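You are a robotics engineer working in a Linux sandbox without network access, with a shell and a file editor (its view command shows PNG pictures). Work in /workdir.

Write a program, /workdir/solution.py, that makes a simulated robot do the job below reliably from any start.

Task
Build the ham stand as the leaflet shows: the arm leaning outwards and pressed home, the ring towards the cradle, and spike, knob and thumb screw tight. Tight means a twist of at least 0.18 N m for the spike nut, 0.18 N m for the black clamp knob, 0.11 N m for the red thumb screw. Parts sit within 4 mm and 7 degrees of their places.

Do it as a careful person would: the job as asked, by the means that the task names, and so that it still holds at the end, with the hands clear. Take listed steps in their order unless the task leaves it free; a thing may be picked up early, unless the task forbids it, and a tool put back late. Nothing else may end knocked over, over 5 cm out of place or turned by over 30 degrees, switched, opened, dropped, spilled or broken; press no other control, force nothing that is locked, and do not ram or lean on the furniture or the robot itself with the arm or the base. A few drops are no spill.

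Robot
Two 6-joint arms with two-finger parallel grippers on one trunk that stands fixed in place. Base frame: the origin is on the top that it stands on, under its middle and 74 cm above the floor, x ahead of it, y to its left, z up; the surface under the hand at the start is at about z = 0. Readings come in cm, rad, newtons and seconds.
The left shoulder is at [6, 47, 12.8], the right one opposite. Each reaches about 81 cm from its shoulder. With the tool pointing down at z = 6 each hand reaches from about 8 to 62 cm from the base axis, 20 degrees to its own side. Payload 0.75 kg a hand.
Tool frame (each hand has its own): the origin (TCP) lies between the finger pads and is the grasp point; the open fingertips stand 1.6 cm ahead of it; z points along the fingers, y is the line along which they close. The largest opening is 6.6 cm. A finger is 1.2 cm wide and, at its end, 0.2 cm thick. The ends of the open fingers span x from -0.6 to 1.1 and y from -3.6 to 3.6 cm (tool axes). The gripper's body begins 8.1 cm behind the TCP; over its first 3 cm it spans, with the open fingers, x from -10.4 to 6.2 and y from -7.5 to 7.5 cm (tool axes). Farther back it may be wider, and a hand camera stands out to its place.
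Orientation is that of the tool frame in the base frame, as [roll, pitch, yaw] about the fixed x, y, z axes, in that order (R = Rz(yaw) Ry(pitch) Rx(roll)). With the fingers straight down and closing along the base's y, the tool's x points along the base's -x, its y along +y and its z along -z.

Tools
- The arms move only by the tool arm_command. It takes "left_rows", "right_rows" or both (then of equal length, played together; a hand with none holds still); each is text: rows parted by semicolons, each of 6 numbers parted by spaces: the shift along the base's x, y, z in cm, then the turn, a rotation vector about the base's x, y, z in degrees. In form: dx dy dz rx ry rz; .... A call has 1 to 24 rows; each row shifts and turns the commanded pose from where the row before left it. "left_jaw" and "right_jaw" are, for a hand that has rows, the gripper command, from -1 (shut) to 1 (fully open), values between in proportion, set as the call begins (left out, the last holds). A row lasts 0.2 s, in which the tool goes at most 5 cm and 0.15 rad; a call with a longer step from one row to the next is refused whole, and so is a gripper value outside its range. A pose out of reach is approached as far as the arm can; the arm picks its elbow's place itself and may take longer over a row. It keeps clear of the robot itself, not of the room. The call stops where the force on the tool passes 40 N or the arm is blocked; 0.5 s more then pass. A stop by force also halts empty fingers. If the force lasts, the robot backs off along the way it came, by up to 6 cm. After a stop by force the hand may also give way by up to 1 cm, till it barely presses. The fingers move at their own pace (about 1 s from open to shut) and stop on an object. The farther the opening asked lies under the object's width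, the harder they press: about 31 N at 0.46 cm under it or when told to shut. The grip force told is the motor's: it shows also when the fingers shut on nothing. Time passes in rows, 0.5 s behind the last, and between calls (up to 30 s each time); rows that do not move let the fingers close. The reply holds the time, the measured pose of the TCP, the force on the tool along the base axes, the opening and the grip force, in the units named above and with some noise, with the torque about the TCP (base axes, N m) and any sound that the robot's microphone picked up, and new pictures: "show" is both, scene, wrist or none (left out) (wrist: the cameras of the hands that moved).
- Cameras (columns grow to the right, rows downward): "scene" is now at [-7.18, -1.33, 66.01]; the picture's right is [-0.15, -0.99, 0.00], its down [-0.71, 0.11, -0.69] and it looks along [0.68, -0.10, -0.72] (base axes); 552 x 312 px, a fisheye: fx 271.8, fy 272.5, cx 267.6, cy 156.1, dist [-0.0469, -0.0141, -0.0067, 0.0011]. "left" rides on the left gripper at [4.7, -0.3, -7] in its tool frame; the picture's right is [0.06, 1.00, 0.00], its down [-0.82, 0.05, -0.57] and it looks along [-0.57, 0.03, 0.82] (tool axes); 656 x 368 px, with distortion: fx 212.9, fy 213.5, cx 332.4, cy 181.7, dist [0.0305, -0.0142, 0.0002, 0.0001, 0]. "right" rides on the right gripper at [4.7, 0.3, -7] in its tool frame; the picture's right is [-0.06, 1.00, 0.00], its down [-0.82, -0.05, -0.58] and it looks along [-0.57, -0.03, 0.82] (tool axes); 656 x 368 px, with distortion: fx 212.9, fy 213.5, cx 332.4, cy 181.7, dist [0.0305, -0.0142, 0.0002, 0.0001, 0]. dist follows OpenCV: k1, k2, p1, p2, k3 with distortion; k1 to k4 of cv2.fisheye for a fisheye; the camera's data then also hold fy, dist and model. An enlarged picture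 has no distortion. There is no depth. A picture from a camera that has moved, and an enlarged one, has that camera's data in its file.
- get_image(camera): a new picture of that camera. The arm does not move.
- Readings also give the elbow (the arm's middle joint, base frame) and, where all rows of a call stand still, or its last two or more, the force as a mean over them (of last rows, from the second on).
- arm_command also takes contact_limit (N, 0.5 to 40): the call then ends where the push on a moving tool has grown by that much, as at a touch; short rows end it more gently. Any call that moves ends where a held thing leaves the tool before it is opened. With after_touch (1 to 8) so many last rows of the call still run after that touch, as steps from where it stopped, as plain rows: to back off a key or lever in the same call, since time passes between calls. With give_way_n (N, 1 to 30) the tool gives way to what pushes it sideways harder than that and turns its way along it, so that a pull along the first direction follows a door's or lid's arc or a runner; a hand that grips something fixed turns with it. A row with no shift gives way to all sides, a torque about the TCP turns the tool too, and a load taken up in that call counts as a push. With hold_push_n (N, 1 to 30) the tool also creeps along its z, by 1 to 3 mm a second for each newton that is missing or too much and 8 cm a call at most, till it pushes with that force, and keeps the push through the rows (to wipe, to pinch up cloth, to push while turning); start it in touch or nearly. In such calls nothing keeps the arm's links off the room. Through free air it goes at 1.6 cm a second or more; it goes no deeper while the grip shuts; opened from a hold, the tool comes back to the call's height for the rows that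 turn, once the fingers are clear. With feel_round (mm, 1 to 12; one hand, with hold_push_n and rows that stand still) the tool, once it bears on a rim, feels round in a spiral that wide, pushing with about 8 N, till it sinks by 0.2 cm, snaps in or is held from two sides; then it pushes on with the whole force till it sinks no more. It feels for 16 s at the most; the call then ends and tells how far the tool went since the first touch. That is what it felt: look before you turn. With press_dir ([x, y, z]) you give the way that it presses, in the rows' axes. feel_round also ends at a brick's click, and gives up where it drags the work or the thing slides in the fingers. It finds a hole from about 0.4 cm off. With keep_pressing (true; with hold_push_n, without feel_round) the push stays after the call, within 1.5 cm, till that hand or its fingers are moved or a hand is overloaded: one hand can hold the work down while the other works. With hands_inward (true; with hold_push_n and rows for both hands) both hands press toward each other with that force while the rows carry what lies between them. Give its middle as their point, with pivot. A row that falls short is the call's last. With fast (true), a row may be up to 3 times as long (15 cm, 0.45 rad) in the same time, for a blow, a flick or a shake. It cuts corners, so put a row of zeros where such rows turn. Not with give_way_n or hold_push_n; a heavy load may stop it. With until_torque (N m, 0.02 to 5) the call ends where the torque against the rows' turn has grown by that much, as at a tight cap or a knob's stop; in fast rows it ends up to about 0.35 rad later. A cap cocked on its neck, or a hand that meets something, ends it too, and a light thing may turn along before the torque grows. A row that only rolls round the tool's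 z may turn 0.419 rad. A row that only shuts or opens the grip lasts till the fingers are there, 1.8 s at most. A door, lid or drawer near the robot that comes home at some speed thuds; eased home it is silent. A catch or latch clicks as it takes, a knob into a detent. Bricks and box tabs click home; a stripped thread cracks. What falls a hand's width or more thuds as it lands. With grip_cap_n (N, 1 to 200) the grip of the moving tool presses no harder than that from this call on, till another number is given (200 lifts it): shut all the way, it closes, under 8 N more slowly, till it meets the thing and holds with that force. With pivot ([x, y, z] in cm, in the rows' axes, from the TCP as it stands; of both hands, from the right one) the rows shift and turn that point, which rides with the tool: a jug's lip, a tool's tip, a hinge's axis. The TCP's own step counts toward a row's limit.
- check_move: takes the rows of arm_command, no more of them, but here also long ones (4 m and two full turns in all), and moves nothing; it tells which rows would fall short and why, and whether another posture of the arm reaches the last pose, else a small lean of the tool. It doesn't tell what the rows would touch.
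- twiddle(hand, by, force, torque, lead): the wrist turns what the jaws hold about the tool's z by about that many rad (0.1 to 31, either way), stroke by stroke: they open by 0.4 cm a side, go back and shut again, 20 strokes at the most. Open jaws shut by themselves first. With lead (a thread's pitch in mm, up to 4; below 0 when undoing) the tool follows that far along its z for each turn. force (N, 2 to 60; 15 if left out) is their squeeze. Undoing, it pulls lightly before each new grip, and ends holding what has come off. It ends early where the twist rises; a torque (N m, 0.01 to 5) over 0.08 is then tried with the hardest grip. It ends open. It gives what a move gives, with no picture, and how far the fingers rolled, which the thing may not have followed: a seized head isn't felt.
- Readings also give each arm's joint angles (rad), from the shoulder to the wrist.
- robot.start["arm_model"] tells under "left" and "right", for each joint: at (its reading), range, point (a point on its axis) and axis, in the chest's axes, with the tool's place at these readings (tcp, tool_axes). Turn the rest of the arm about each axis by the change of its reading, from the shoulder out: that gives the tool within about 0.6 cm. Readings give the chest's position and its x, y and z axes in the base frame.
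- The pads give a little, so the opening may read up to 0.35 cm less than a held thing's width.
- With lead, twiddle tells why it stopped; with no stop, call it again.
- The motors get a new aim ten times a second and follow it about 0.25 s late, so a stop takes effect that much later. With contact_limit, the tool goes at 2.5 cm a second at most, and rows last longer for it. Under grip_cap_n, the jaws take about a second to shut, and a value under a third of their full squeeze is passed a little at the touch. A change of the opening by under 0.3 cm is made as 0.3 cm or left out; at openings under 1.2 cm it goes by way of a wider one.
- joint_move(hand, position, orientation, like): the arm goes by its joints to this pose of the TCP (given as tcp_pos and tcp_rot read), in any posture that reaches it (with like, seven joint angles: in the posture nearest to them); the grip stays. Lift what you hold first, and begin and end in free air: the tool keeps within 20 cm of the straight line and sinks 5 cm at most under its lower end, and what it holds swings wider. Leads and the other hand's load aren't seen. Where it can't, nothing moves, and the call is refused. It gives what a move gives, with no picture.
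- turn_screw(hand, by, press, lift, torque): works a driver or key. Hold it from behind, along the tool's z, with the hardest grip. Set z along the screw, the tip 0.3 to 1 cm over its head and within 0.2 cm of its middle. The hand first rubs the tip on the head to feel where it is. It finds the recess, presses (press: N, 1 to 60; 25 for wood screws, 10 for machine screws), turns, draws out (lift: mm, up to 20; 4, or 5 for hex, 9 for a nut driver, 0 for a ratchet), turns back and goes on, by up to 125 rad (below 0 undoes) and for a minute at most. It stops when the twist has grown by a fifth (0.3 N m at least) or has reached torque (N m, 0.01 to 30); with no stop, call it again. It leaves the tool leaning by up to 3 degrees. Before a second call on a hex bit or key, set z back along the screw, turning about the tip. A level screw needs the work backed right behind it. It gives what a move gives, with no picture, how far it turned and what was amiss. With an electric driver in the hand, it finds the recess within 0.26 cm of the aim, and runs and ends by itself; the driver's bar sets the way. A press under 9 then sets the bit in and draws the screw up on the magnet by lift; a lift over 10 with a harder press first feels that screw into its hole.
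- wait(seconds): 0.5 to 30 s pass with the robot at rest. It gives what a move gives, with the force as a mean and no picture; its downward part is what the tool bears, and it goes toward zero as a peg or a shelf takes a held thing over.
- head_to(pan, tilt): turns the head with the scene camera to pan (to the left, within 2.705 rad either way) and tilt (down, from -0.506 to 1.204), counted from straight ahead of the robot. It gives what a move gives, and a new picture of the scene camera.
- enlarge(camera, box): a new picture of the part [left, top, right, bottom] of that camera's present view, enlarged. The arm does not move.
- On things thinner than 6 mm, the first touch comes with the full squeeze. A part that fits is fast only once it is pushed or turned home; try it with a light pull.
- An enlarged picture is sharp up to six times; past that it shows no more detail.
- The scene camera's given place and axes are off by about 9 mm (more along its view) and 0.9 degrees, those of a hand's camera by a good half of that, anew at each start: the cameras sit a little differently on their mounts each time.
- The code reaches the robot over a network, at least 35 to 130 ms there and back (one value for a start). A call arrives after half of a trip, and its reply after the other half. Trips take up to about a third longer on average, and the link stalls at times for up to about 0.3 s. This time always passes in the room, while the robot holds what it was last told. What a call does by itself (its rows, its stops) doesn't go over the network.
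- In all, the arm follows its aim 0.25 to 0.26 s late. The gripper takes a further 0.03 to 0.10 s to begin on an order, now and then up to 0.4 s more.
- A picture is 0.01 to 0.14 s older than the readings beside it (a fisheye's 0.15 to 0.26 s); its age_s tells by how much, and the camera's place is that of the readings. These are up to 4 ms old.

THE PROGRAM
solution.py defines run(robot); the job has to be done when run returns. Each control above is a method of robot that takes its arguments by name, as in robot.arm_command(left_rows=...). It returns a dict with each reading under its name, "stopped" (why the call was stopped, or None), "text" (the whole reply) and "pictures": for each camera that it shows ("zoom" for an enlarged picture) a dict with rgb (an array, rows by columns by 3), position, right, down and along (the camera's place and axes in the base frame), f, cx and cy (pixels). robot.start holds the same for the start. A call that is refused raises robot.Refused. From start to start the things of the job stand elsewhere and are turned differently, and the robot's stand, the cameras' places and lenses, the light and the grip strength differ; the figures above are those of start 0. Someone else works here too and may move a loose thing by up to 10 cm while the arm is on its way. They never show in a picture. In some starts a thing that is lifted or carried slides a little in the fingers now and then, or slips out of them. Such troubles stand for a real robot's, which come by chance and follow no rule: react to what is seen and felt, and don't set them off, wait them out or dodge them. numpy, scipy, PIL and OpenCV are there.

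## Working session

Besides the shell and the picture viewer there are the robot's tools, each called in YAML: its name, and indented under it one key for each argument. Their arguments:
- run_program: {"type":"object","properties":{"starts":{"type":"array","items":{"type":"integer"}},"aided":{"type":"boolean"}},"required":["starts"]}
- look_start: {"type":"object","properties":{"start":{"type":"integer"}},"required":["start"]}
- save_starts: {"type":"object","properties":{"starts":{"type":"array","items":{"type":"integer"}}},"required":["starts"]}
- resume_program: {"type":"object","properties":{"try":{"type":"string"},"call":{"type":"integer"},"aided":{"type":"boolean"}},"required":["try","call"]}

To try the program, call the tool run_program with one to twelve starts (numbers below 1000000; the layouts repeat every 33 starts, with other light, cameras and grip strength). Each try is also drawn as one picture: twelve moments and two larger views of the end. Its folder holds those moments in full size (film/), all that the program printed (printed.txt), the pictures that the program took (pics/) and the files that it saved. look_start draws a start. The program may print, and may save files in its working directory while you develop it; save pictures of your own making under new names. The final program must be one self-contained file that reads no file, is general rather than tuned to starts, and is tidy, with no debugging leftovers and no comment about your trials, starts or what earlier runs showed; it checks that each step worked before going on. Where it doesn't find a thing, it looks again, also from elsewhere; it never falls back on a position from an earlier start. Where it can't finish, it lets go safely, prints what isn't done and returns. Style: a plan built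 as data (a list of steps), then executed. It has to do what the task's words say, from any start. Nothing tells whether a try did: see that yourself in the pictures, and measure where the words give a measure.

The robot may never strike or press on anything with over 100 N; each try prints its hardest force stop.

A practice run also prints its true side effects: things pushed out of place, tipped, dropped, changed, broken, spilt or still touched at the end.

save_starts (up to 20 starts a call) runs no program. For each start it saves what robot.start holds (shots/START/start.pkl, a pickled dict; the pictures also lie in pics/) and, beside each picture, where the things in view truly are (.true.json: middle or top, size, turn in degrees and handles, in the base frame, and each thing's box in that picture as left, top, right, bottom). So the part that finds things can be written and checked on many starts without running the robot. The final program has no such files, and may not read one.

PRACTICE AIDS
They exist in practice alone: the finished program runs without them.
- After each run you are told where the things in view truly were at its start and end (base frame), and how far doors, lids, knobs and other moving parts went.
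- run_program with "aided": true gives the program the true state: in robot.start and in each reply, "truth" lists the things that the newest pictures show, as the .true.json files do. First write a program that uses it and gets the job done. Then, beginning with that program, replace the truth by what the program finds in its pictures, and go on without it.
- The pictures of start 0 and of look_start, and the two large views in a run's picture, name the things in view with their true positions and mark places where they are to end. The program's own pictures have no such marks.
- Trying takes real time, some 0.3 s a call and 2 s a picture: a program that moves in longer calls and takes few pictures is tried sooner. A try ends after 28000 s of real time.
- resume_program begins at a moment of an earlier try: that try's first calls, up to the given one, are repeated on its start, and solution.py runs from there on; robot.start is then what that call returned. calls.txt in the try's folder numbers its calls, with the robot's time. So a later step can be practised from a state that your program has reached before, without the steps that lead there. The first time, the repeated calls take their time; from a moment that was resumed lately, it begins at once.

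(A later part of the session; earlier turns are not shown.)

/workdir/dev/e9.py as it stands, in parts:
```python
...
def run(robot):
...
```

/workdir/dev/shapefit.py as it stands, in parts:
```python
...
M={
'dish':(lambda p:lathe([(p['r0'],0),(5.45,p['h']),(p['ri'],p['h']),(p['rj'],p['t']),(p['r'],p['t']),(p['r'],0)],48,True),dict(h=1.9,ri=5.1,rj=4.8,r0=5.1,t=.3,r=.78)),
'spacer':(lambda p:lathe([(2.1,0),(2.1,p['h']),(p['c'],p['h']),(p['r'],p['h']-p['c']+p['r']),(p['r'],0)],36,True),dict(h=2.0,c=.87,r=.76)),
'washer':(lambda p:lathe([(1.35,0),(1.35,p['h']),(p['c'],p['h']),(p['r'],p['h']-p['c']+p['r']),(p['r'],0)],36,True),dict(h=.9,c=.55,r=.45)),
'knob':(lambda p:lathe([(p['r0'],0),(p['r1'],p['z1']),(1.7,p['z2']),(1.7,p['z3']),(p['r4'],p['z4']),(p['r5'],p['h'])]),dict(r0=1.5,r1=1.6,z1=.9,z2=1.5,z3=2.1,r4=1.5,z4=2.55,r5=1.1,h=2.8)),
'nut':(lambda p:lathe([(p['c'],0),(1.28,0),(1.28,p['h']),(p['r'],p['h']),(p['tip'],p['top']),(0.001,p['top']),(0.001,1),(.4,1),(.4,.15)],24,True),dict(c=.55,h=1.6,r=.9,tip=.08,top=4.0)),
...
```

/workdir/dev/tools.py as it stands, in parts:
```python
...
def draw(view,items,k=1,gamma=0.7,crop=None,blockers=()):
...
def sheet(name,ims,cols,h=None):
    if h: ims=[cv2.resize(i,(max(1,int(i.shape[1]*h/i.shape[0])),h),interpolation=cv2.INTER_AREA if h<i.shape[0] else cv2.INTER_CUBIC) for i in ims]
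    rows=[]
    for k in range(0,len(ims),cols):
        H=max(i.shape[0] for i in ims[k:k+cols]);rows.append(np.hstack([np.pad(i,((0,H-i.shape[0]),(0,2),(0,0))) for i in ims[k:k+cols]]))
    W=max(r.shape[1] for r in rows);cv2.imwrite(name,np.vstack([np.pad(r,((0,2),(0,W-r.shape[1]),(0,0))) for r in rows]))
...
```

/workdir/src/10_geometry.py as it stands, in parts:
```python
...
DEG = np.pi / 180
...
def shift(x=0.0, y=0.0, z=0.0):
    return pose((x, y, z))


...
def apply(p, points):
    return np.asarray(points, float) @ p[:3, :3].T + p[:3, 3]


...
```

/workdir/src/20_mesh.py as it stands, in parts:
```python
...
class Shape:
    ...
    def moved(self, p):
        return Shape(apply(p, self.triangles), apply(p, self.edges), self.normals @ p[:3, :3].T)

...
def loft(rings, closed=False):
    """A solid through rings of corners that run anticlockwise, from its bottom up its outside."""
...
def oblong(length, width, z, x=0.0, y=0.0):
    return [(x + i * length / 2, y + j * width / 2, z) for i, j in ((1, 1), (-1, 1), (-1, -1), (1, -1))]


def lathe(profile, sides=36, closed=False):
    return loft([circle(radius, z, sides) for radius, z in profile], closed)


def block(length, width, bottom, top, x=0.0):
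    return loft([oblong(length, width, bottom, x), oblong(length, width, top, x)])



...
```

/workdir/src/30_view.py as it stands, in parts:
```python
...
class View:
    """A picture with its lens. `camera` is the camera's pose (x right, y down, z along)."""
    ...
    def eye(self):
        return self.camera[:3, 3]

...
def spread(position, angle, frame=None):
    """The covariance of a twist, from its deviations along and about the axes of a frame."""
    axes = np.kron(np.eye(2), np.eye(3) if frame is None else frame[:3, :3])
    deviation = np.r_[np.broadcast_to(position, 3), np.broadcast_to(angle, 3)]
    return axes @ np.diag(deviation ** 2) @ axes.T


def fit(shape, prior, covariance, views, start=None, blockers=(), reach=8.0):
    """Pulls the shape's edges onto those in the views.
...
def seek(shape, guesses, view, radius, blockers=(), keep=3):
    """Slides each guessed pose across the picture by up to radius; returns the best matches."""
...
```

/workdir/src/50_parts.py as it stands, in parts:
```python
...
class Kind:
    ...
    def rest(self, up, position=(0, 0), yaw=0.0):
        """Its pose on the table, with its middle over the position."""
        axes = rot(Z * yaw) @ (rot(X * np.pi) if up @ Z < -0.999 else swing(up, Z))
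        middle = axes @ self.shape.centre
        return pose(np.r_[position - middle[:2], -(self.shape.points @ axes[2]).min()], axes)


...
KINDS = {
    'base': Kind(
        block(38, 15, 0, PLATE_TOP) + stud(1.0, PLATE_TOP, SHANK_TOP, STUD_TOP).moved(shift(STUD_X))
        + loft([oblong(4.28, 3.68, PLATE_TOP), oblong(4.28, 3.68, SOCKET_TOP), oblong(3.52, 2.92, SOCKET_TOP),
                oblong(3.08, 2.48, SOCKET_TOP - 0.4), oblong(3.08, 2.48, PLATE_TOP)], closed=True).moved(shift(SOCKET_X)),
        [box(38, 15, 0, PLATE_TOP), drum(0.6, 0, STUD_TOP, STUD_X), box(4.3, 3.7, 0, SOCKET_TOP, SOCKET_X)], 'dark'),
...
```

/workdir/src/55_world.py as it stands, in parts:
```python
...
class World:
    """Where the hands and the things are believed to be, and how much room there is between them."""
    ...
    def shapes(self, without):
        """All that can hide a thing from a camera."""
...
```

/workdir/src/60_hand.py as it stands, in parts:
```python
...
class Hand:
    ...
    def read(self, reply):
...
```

View /workdir/tmp/a.png

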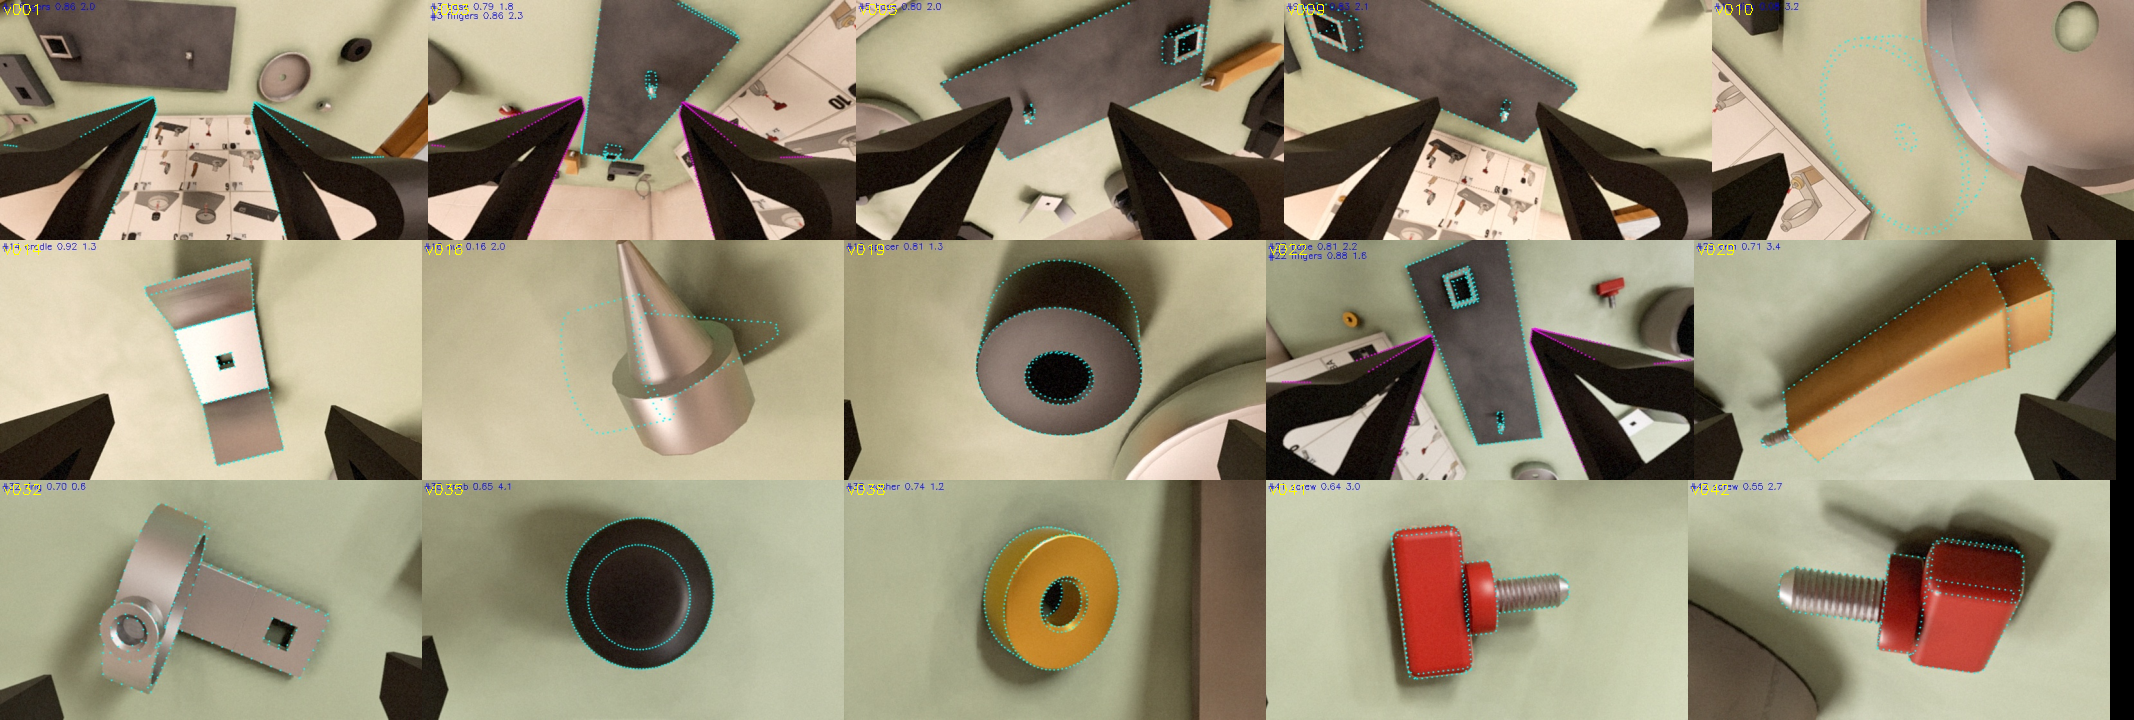

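```bash
cd /workdir && cat >> dev/tools.py <<'E'
def saved(f):
    d=pickle.load(open(f,'rb'));c=d['camera']
    v=View(dict(rgb=d['rgb'],f=d['focal'][0],fy=d['focal'][1],cx=d['middle'][0],cy=d['middle'][1],dist=d['dist'],model='fisheye' if d['fisheye'] else '',position=c[:3,3],right=c[:3,0],down=c[:3,1],along=c[:3,2]))
    w=World();w.joints=d['joints'];w.openings=d['openings'];w.carrier=d['carrier'];w.place=lambda n:d['places'][n]
    return v,d,w
E
cat > /tmp/f.py <<'E'
exec(open('/workdir/dev/tools.py').read())
ims=[]
for n in('dish','cradle','spacer','nut','arm','ring','knob','washer','screw','holder'):
    K=KINDS[n];S=K.shape;out=[]
    for run in('014_start0','014_start9'):
        if n=='dish' and run[-1]=='0': continue
        D=[saved(f) for f in sorted(glob.glob(f'runs/{run}/v*_{n}.pkl'))];P=[];E=[]
        for v,d,w in D:
            G=[d['place']]
            if n=='nut': G=seek(S,[K.rest(Y,apply(d['prior'],S.centre)[:2],a) for a in np.arange(0,6.28,.15)],v,1)
            if n=='dish': G+=seek(S,[d['prior']],v,1.5)
            p,c,s=max([fit(S,g,spread(1,3*DEG),[v],blockers=w.shapes(n),reach=r) for g in G for r in(4,10)],key=lambda b:b[2])
            low=(apply(p,S.points)[:,2]).min();mid=apply(p,S.centre);P.append(mid);E.append(v.eye)
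            up=p[2,:3];low=mid[2]+((S.points-S.centre)@(Z if up[2]>.9 else up)).min()
            out.append('%.3f(%.2f)'%(v.eye[2]/(v.eye[2]-low),s)+(str(up.round(2)) if up[2]<.9 else ''))
            if n in('arm','dish'): ims.append(draw(v,[(S,p)],1.5,crop=15))
        P=np.array(P);E=np.array(E);a=(P-E)-(P-E).mean(0);out.append('TRI %.3f |'%(-(a*(E-E.mean(0))).sum()/(a*a).sum()))
    print(n,*out)
sheet('tmp/a.png',ims,5,400)
E
python /tmp/f.py
```

```text
dish 1.041(0.88) 1.010(0.83) 0.968(0.58) TRI 1.066 |
cradle 0.998(0.86) 0.994(0.92) 0.994(0.73) TRI 0.990 | 0.977(0.87) 0.997(0.76) 0.995(0.71) TRI 0.990 |
spacer 0.988(0.81) 0.998(0.81) 0.992(0.88) TRI 1.005 | 0.978(0.88) 0.987(0.78) 0.987(0.81) TRI 0.973 |
nut 1.000(0.72)[-0.05  1.    0.02] 1.001(0.61)[-0.02  1.    0.02] 1.004(0.68)[-0.01  1.    0.02] TRI 1.010 | 1.016(0.67)[0.04 1.   0.02] 1.005(0.68)[0.02 1.   0.04] 1.002(0.60)[-0.01  1.    0.03] TRI 0.999 |
arm 0.994(0.70)[-0.09  1.    0.01] 0.996(0.81)[0.01 1.   0.02] 0.994(0.70)[-0.08  1.    0.01] TRI 1.008 | 0.997(0.66)[0.02 1.   0.01] 0.994(0.73)[ 0.  1. -0.] 0.992(0.83)[ 0.01  1.   -0.01] TRI 1.002 |
ring 0.998(0.70) 1.001(0.74) 1.001(0.74) TRI 1.025 | 0.994(0.73) 0.998(0.82) 0.998(0.72) TRI 1.009 |
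knob 0.973(0.65) 0.989(0.65) 0.998(0.69) TRI 0.987 | 0.979(0.65) 0.988(0.64) 0.991(0.60) TRI 1.003 |
washer 0.989(0.74) 0.993(0.71) 0.997(0.78) TRI 1.000 | 0.990(0.81) 0.990(0.74) 1.001(0.81) TRI 1.005 |
screw 0.971(0.68)[ 0.02  0.98 -0.2 ] 0.978(0.57)[-0.01  0.97 -0.23] 0.979(0.61)[ 0.01  0.97 -0.23] TRI 0.975 | 0.974(0.63)[ 0.    0.97 -0.24] 0.980(0.54)[ 0.01  0.98 -0.22] 0.978(0.59)[-0.02  0.97 -0.22] TRI 0.981 |
holder 1.000(0.82) 1.000(0.81) 0.999(0.86) TRI 1.009 | 1.001(0.94) 1.002(0.96) 1.000(0.82) TRI 1.006 |
```

View /workdir/tmp/a.png

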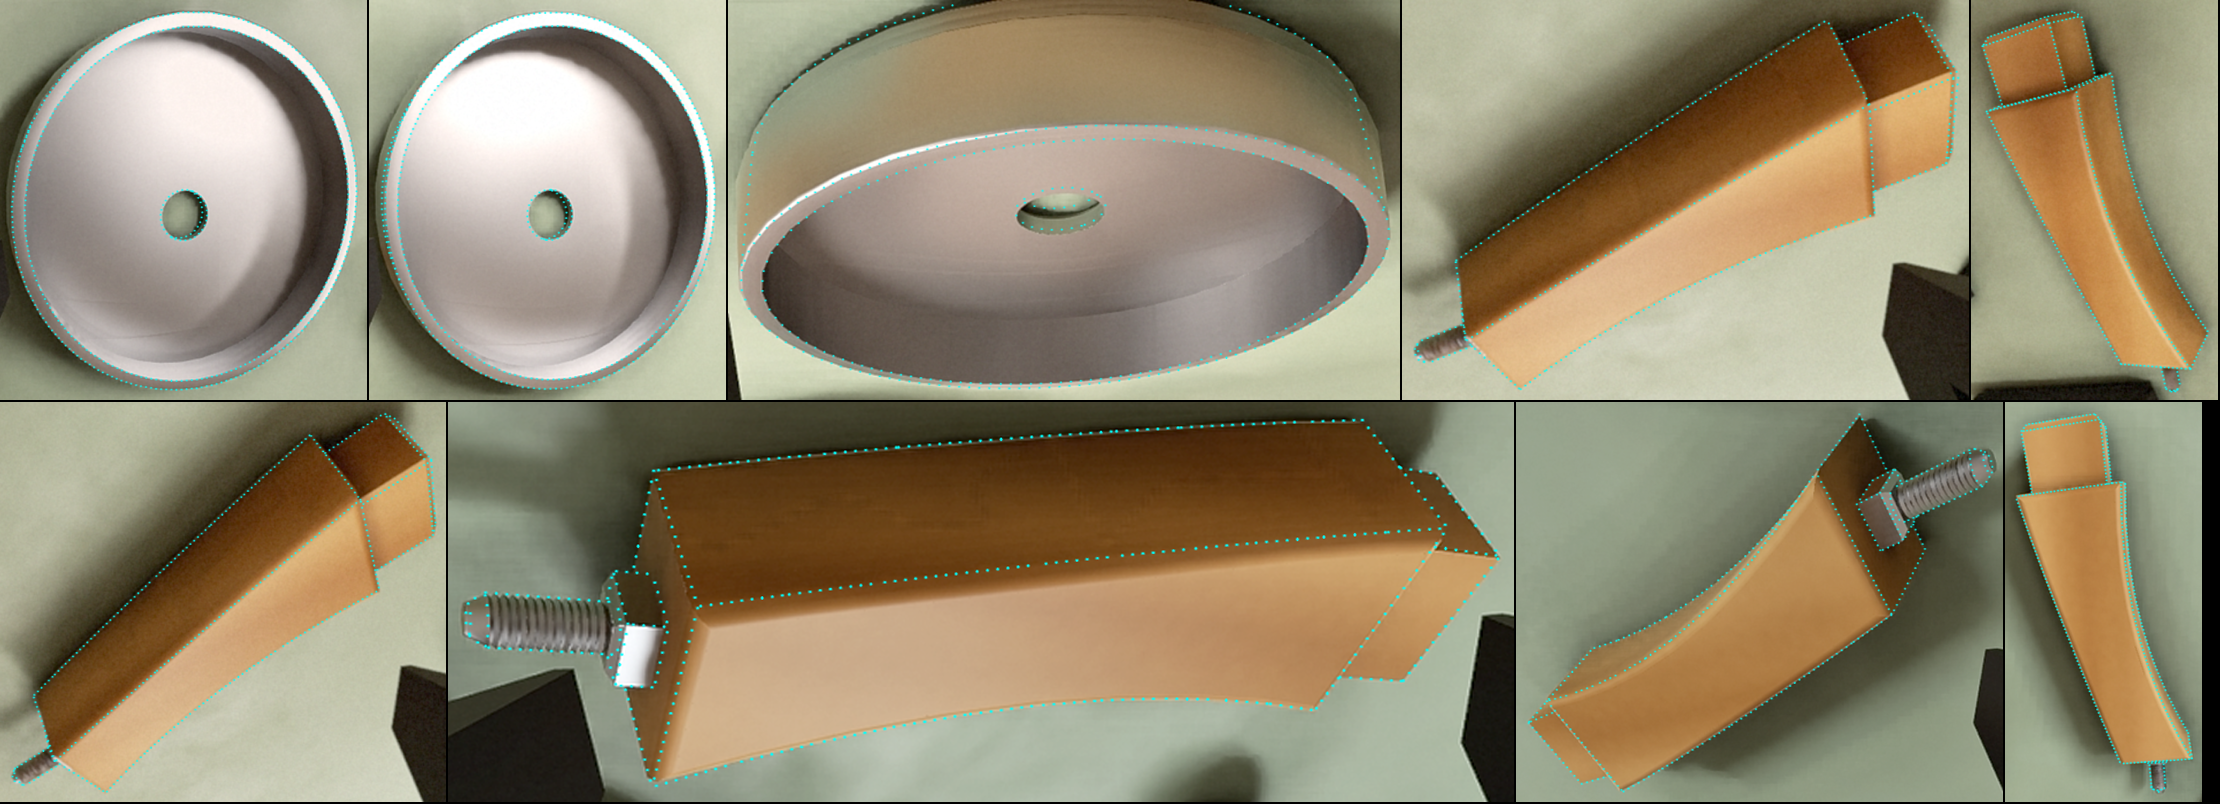

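```bash
cd /workdir && cat > dev/refit.py <<'E'
exec(open('/workdir/dev/shapefit.py').read().split("if __name__")[0])
def arm2(p):
    s=loft([oblong(3-2*p['c'],2.4-2*p['c'],-p['th']),oblong(3,2.4,p['c']-p['th']),oblong(3,2.4,0)])
    t=np.linspace(0,1,11);lo=p['a0']*(1-t)+p['a1']*t+p['a2']*4*t*(1-t);hi=p['b0']*(1-t)+p['b1']*t+p['b2']*4*t*(1-t)
    def ring(y,i): z=i+t*(p['H']-2*i);return np.r_[np.c_[lo+i,0*t+y,z],np.c_[hi-i,0*t+y,z][::-1]]
    w=p['w']/2;b=p['bv'];pr=[(w-b+b*np.sin(a),b-b*np.cos(a)) for a in np.radians([15,45,75])];pr=[(y-pr[-1][0]+w,i-pr[0][1]) for y,i in pr]
    pr=[(w-p['by'],0),(w-p['by']*p['m'],p['bv']*p['m']),(w,p['bv'])]
    S=s+loft([ring(-y,i) for y,i in pr[::-1]]+[ring(y,i) for y,i in pr])+stud_(p).moved(shift(p['sx']))
    return S
def stud_(p): return block(p['n'],p['n'],p['H'],p['H']+p['nh'])+lathe([(p['sr'],p['H']+p['nh']),(p['sr'],p['top']-.22),(p['tip'],p['top'])],16)
M['arm']=(arm2,dict(th=2.28,c=.2,a0=-2.09,a1=.72,a2=-.128,b0=2.07,b1=4.31,b2=-.925,w=3.4,H=12.2,n=1.19,nh=.585,sx=2.48,top=14.9,sr=.385,tip=.22,bv=.25,by=.25,m=.36))
M['dish']=(lambda p:lathe([(p['r0'],0),(p['r1'],p['h']),(p['ri'],p['h']),(p['ri'],p['t']+.4),(p['ri']-.1,p['t']+.2),(p['ri']-.3,p['t']+.07),(p['ri']-.6,p['t']),(p['r'],p['t']),(p['r'],0)],48,True),dict(h=1.9,ri=5.0,r1=5.35,r0=5.4,t=.35,r=.78))
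_data=data
def data(n):
    out=_data(n)
    for run in('014_start0','014_start9'):
        if n=='dish' and run[-1]=='0': continue
        for k,f in enumerate(sorted(glob.glob(f'runs/{run}/v*_{n}.pkl'))):
            v,d,w=saved(f);v.first=k==0;v.block=w.shapes(n);out.append((v,d,f))
    return out
_init=init
def init(n,S,v,t):
    if 'place' not in t: return _init(n,S,v,t)
    G=[t['place']]+seek(S,[t['prior']],v,1.5)
    if n=='nut': G=seek(S,[KINDS[n].rest(Y,apply(t['prior'],S.centre)[:2],a) for a in np.arange(0,6.28,.15)],v,1)
    return max([fit(S,g,spread(.8,2*DEG),[v],reach=r) for g in G for r in(4,10)],key=lambda b:b[2])
def lows(n):
    p,P=pickle.load(open(f'tmp/fit_{n}.pkl','rb'));S=M[n][0](p)
    for (v,t,f),q in zip(data(n),P):
        if hasattr(v,'first'):
            up=q[2,:3];low=apply(q,S.centre)[2]+((S.points-S.centre)@(Z if up[2]>.9 else Y if n!='screw' else up)).min();print('  %s%.3f'%('*'*v.first,v.eye[2]/(v.eye[2]-low)),up.round(2),end='')
    print()
if __name__=='__main__':
    a=run('arm',fixed=('m',));lows('arm');d=run('dish',fixed=('r1',));lows('dish')
    sheet('tmp/a.png',a[8:]+d,5,360)
E
python dev/refit.py
```

```text
arm {'th': 2.248, 'c': 0.207, 'a0': -2.122, 'a1': 0.691, 'a2': -0.12, 'b0': 2.082, 'b1': 4.285, 'b2': -0.918, 'w': 3.117, 'H': 12.15, 'n': 1.189, 'nh': 0.568, 'sx': 2.476, 'top': 14.771, 'sr': 0.378, 'tip': 0.098, 'bv': 0.044, 'by': 0.376, 'm': 0.36} [0.84 0.83 0.78 0.72 0.86 0.78 0.81 0.85 0.75 0.79 0.74 0.65 0.76 0.79]
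  *1.006 [-0.07  1.    0.01]  1.006 [0.   1.   0.03]  1.005 [-0.06  1.    0.01]  *1.002 [-0.09  1.    0.02]  1.002 [-0.    1.    0.01]  0.999 [ 0.01  1.   -0.01]
dish {'h': 1.756, 'ri': 5.026, 'r1': 5.35, 'r0': 5.344, 't': 0.278, 'r': 0.762} [0.56 0.71 0.73 0.77 0.89 0.86 0.71]
  *1.007 [ 0. -0.  1.]  0.976 [-0.    0.01  1.  ]  0.949 [-0.    0.01  1.  ]
```

View /workdir/tmp/a.png

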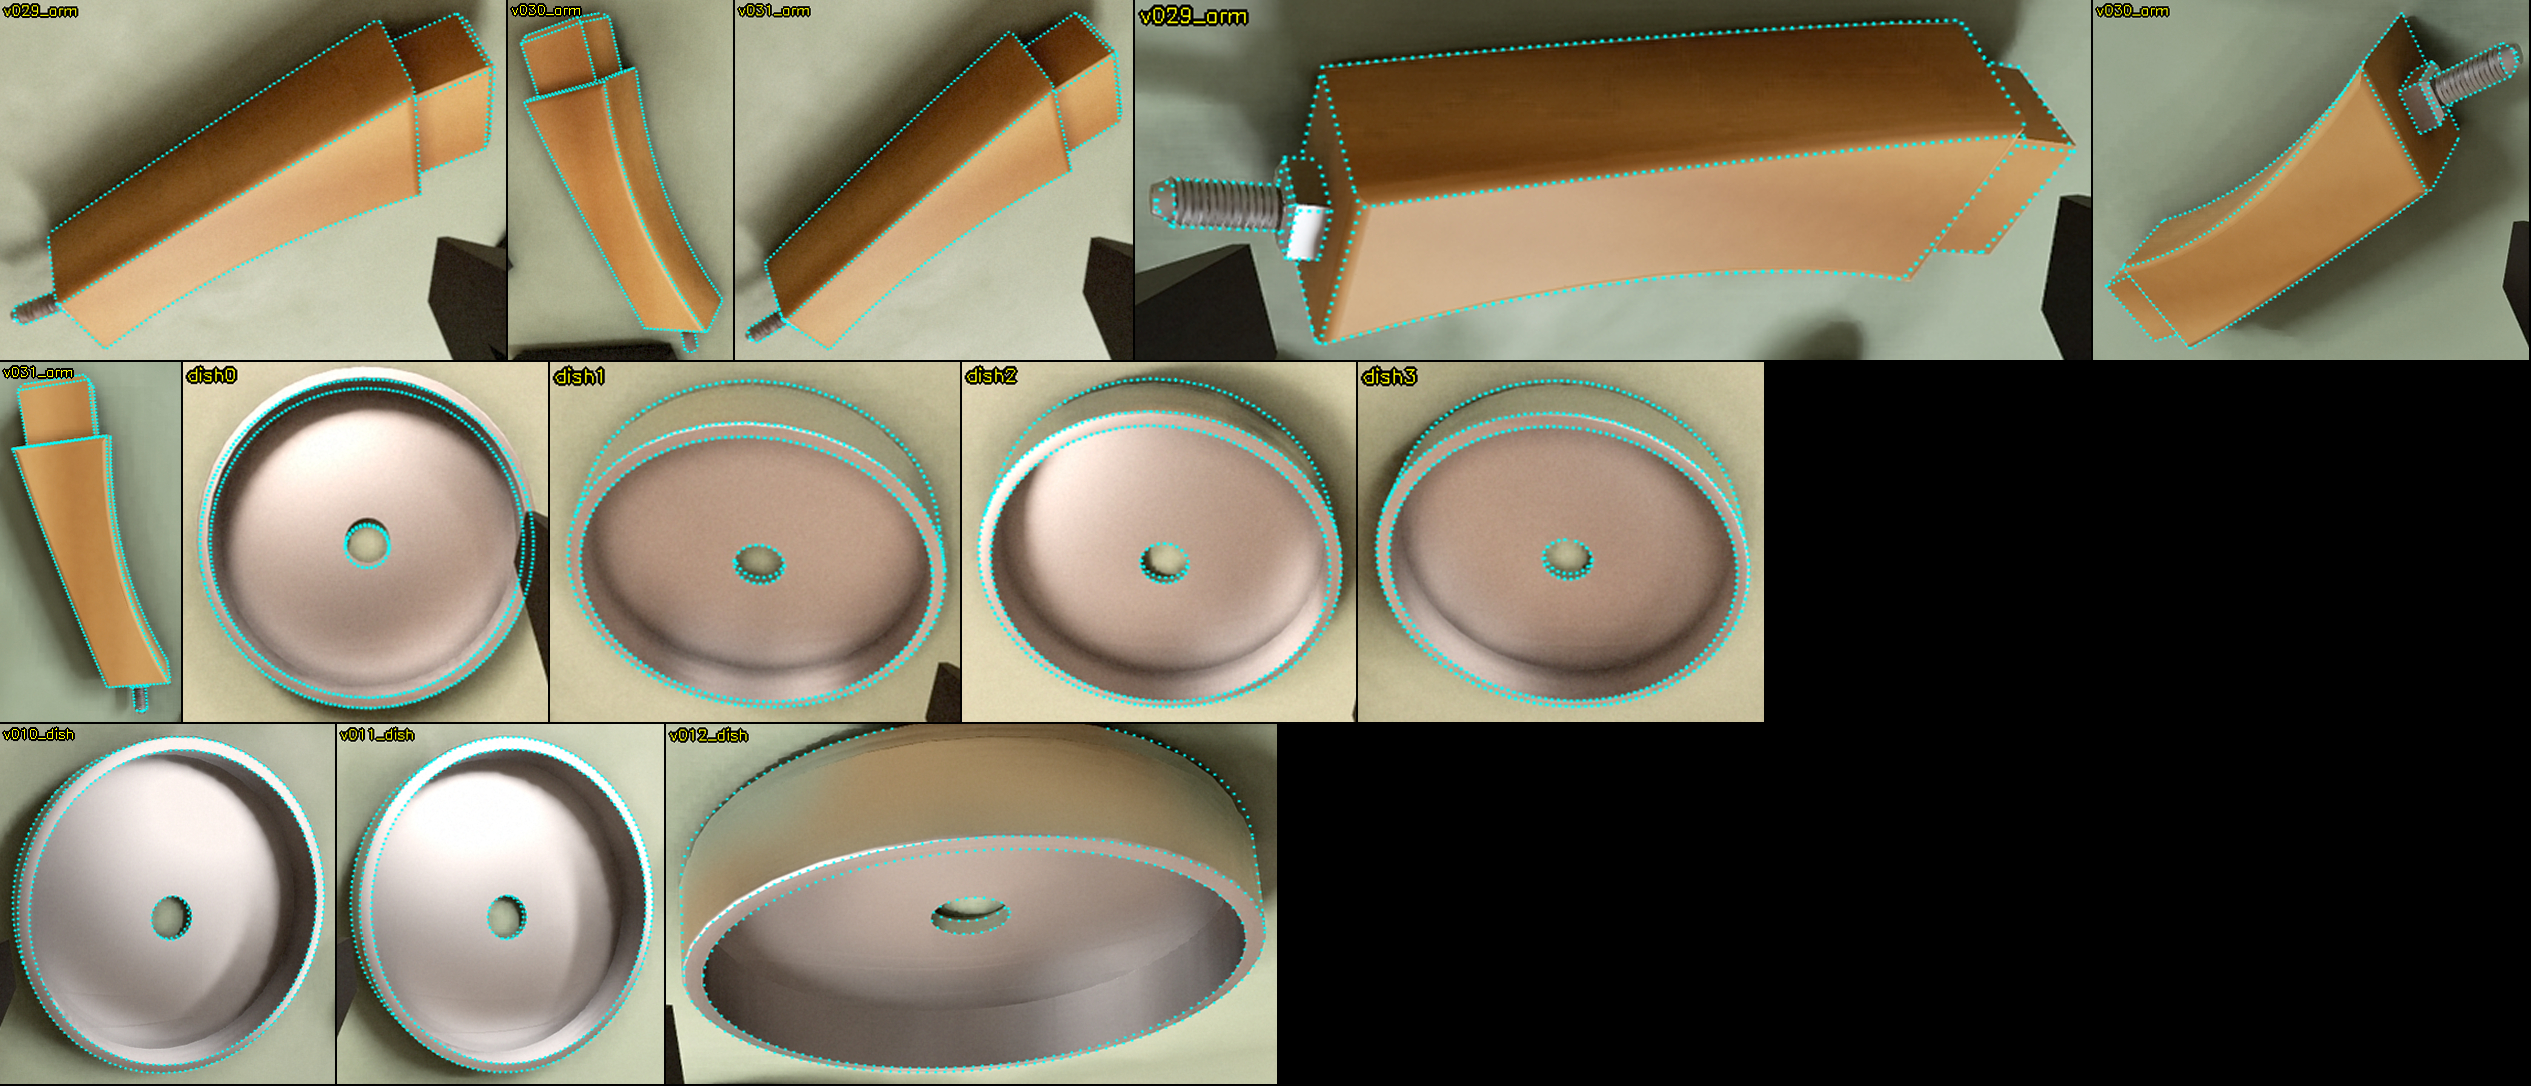

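```bash
cd /workdir && ls -la . src dev && wc -l src/*
```

```text
.:
total 96
drwxr-xr-x  9 agent agent  4096 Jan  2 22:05 .
drwxr-xr-x 22 root  root   4096 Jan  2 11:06 ..
drwxr-xr-x  2 agent agent  4096 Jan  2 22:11 dev
drwxr-xr-x  2 agent agent  4096 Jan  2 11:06 pics
drwxr-xr-x 20 agent agent  4096 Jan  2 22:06 runs
drwxr-xr-x 35 agent agent  4096 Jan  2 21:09 shots
-rw-r--r--  1 agent agent 53824 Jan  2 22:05 solution.py
drwxr-xr-x  2 agent agent  4096 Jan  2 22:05 src
drwxr-xr-x  3 agent agent  4096 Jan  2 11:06 start0
drwxr-xr-x  2 agent agent  4096 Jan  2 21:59 tmp

dev:
total 120
drwxr-xr-x 2 agent agent 4096 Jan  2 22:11 .
drwxr-xr-x 9 agent agent 4096 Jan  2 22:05 ..
-rw-r--r-- 1 agent agent 2489 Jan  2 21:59 anchor.py
-rwxr-xr-x 1 agent agent  181 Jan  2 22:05 build.sh
-rw-r--r-- 1 agent agent 1542 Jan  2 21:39 cal1.py
-rw-r--r-- 1 agent agent 1662 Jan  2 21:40 cal2.py
-rw-r--r-- 1 agent agent 2324 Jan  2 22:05 dbg.py
-rw-r--r-- 1 agent agent  517 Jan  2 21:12 e1.py
-rw-r--r-- 1 agent agent  916 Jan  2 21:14 e2.py
-rw-r--r-- 1 agent agent 1515 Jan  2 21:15 e3.py
-rw-r--r-- 1 agent agent 1358 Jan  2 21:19 e4.py
-rw-r--r-- 1 agent agent 1655 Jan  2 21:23 e5.py
-rw-r--r-- 1 agent agent 1809 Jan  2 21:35 e6.py
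-rw-r--r-- 1 agent agent 1157 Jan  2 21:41 e7.py
-rw-r--r-- 1 agent agent  786 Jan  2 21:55 e8.py
-rw-r--r-- 1 agent agent 2361 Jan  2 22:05 e9.py
-rw-r--r-- 1 agent agent 3191 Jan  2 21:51 fingerfit.py
-rw-r--r-- 1 agent agent 1026 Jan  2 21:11 lay.py
-rw-r--r-- 1 agent agent 4531 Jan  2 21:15 lib0.py
-rw-r--r-- 1 agent agent  474 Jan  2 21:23 m1.py
-rw-r--r-- 1 agent agent  288 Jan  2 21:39 m2.py
-rw-r--r-- 1 agent agent  269 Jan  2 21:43 m3.py
-rw-r--r-- 1 agent agent  856 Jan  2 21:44 m4.py
-rw-r--r-- 1 agent agent  593 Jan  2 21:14 mont.py
-rw-r--r-- 1 agent agent 2414 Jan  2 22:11 refit.py
-rw-r--r-- 1 agent agent 6991 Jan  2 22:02 shapefit.py
-rw-r--r-- 1 agent agent  513 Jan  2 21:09 tab.py
-rw-r--r-- 1 agent agent 2708 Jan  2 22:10 tools.py

src:
total 76
drwxr-xr-x 2 agent agent 4096 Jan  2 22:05 .
drwxr-xr-x 9 agent agent 4096 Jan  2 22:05 ..
-rw-r--r-- 1 agent agent 1714 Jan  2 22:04 10_geometry.py
-rw-r--r-- 1 agent agent 5158 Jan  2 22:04 20_mesh.py
-rw-r--r-- 1 agent agent 8938 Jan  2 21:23 30_view.py
-rw-r--r-- 1 agent agent 3121 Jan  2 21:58 40_belief.py
-rw-r--r-- 1 agent agent 4105 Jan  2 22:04 45_kinematics.py
-rw-r--r-- 1 agent agent 7570 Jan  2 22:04 50_parts.py
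-rw-r--r-- 1 agent agent 7967 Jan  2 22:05 55_world.py
-rw-r--r-- 1 agent agent 5873 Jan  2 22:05 60_hand.py
-rw-r--r-- 1 agent agent 4693 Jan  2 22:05 65_eyes.py
   76 src/10_geometry.py
  111 src/20_mesh.py
  157 src/30_view.py
   65 src/40_belief.py
   94 src/45_kinematics.py
  148 src/50_parts.py
  150 src/55_world.py
  114 src/60_hand.py
   98 src/65_eyes.py
 1013 total
```

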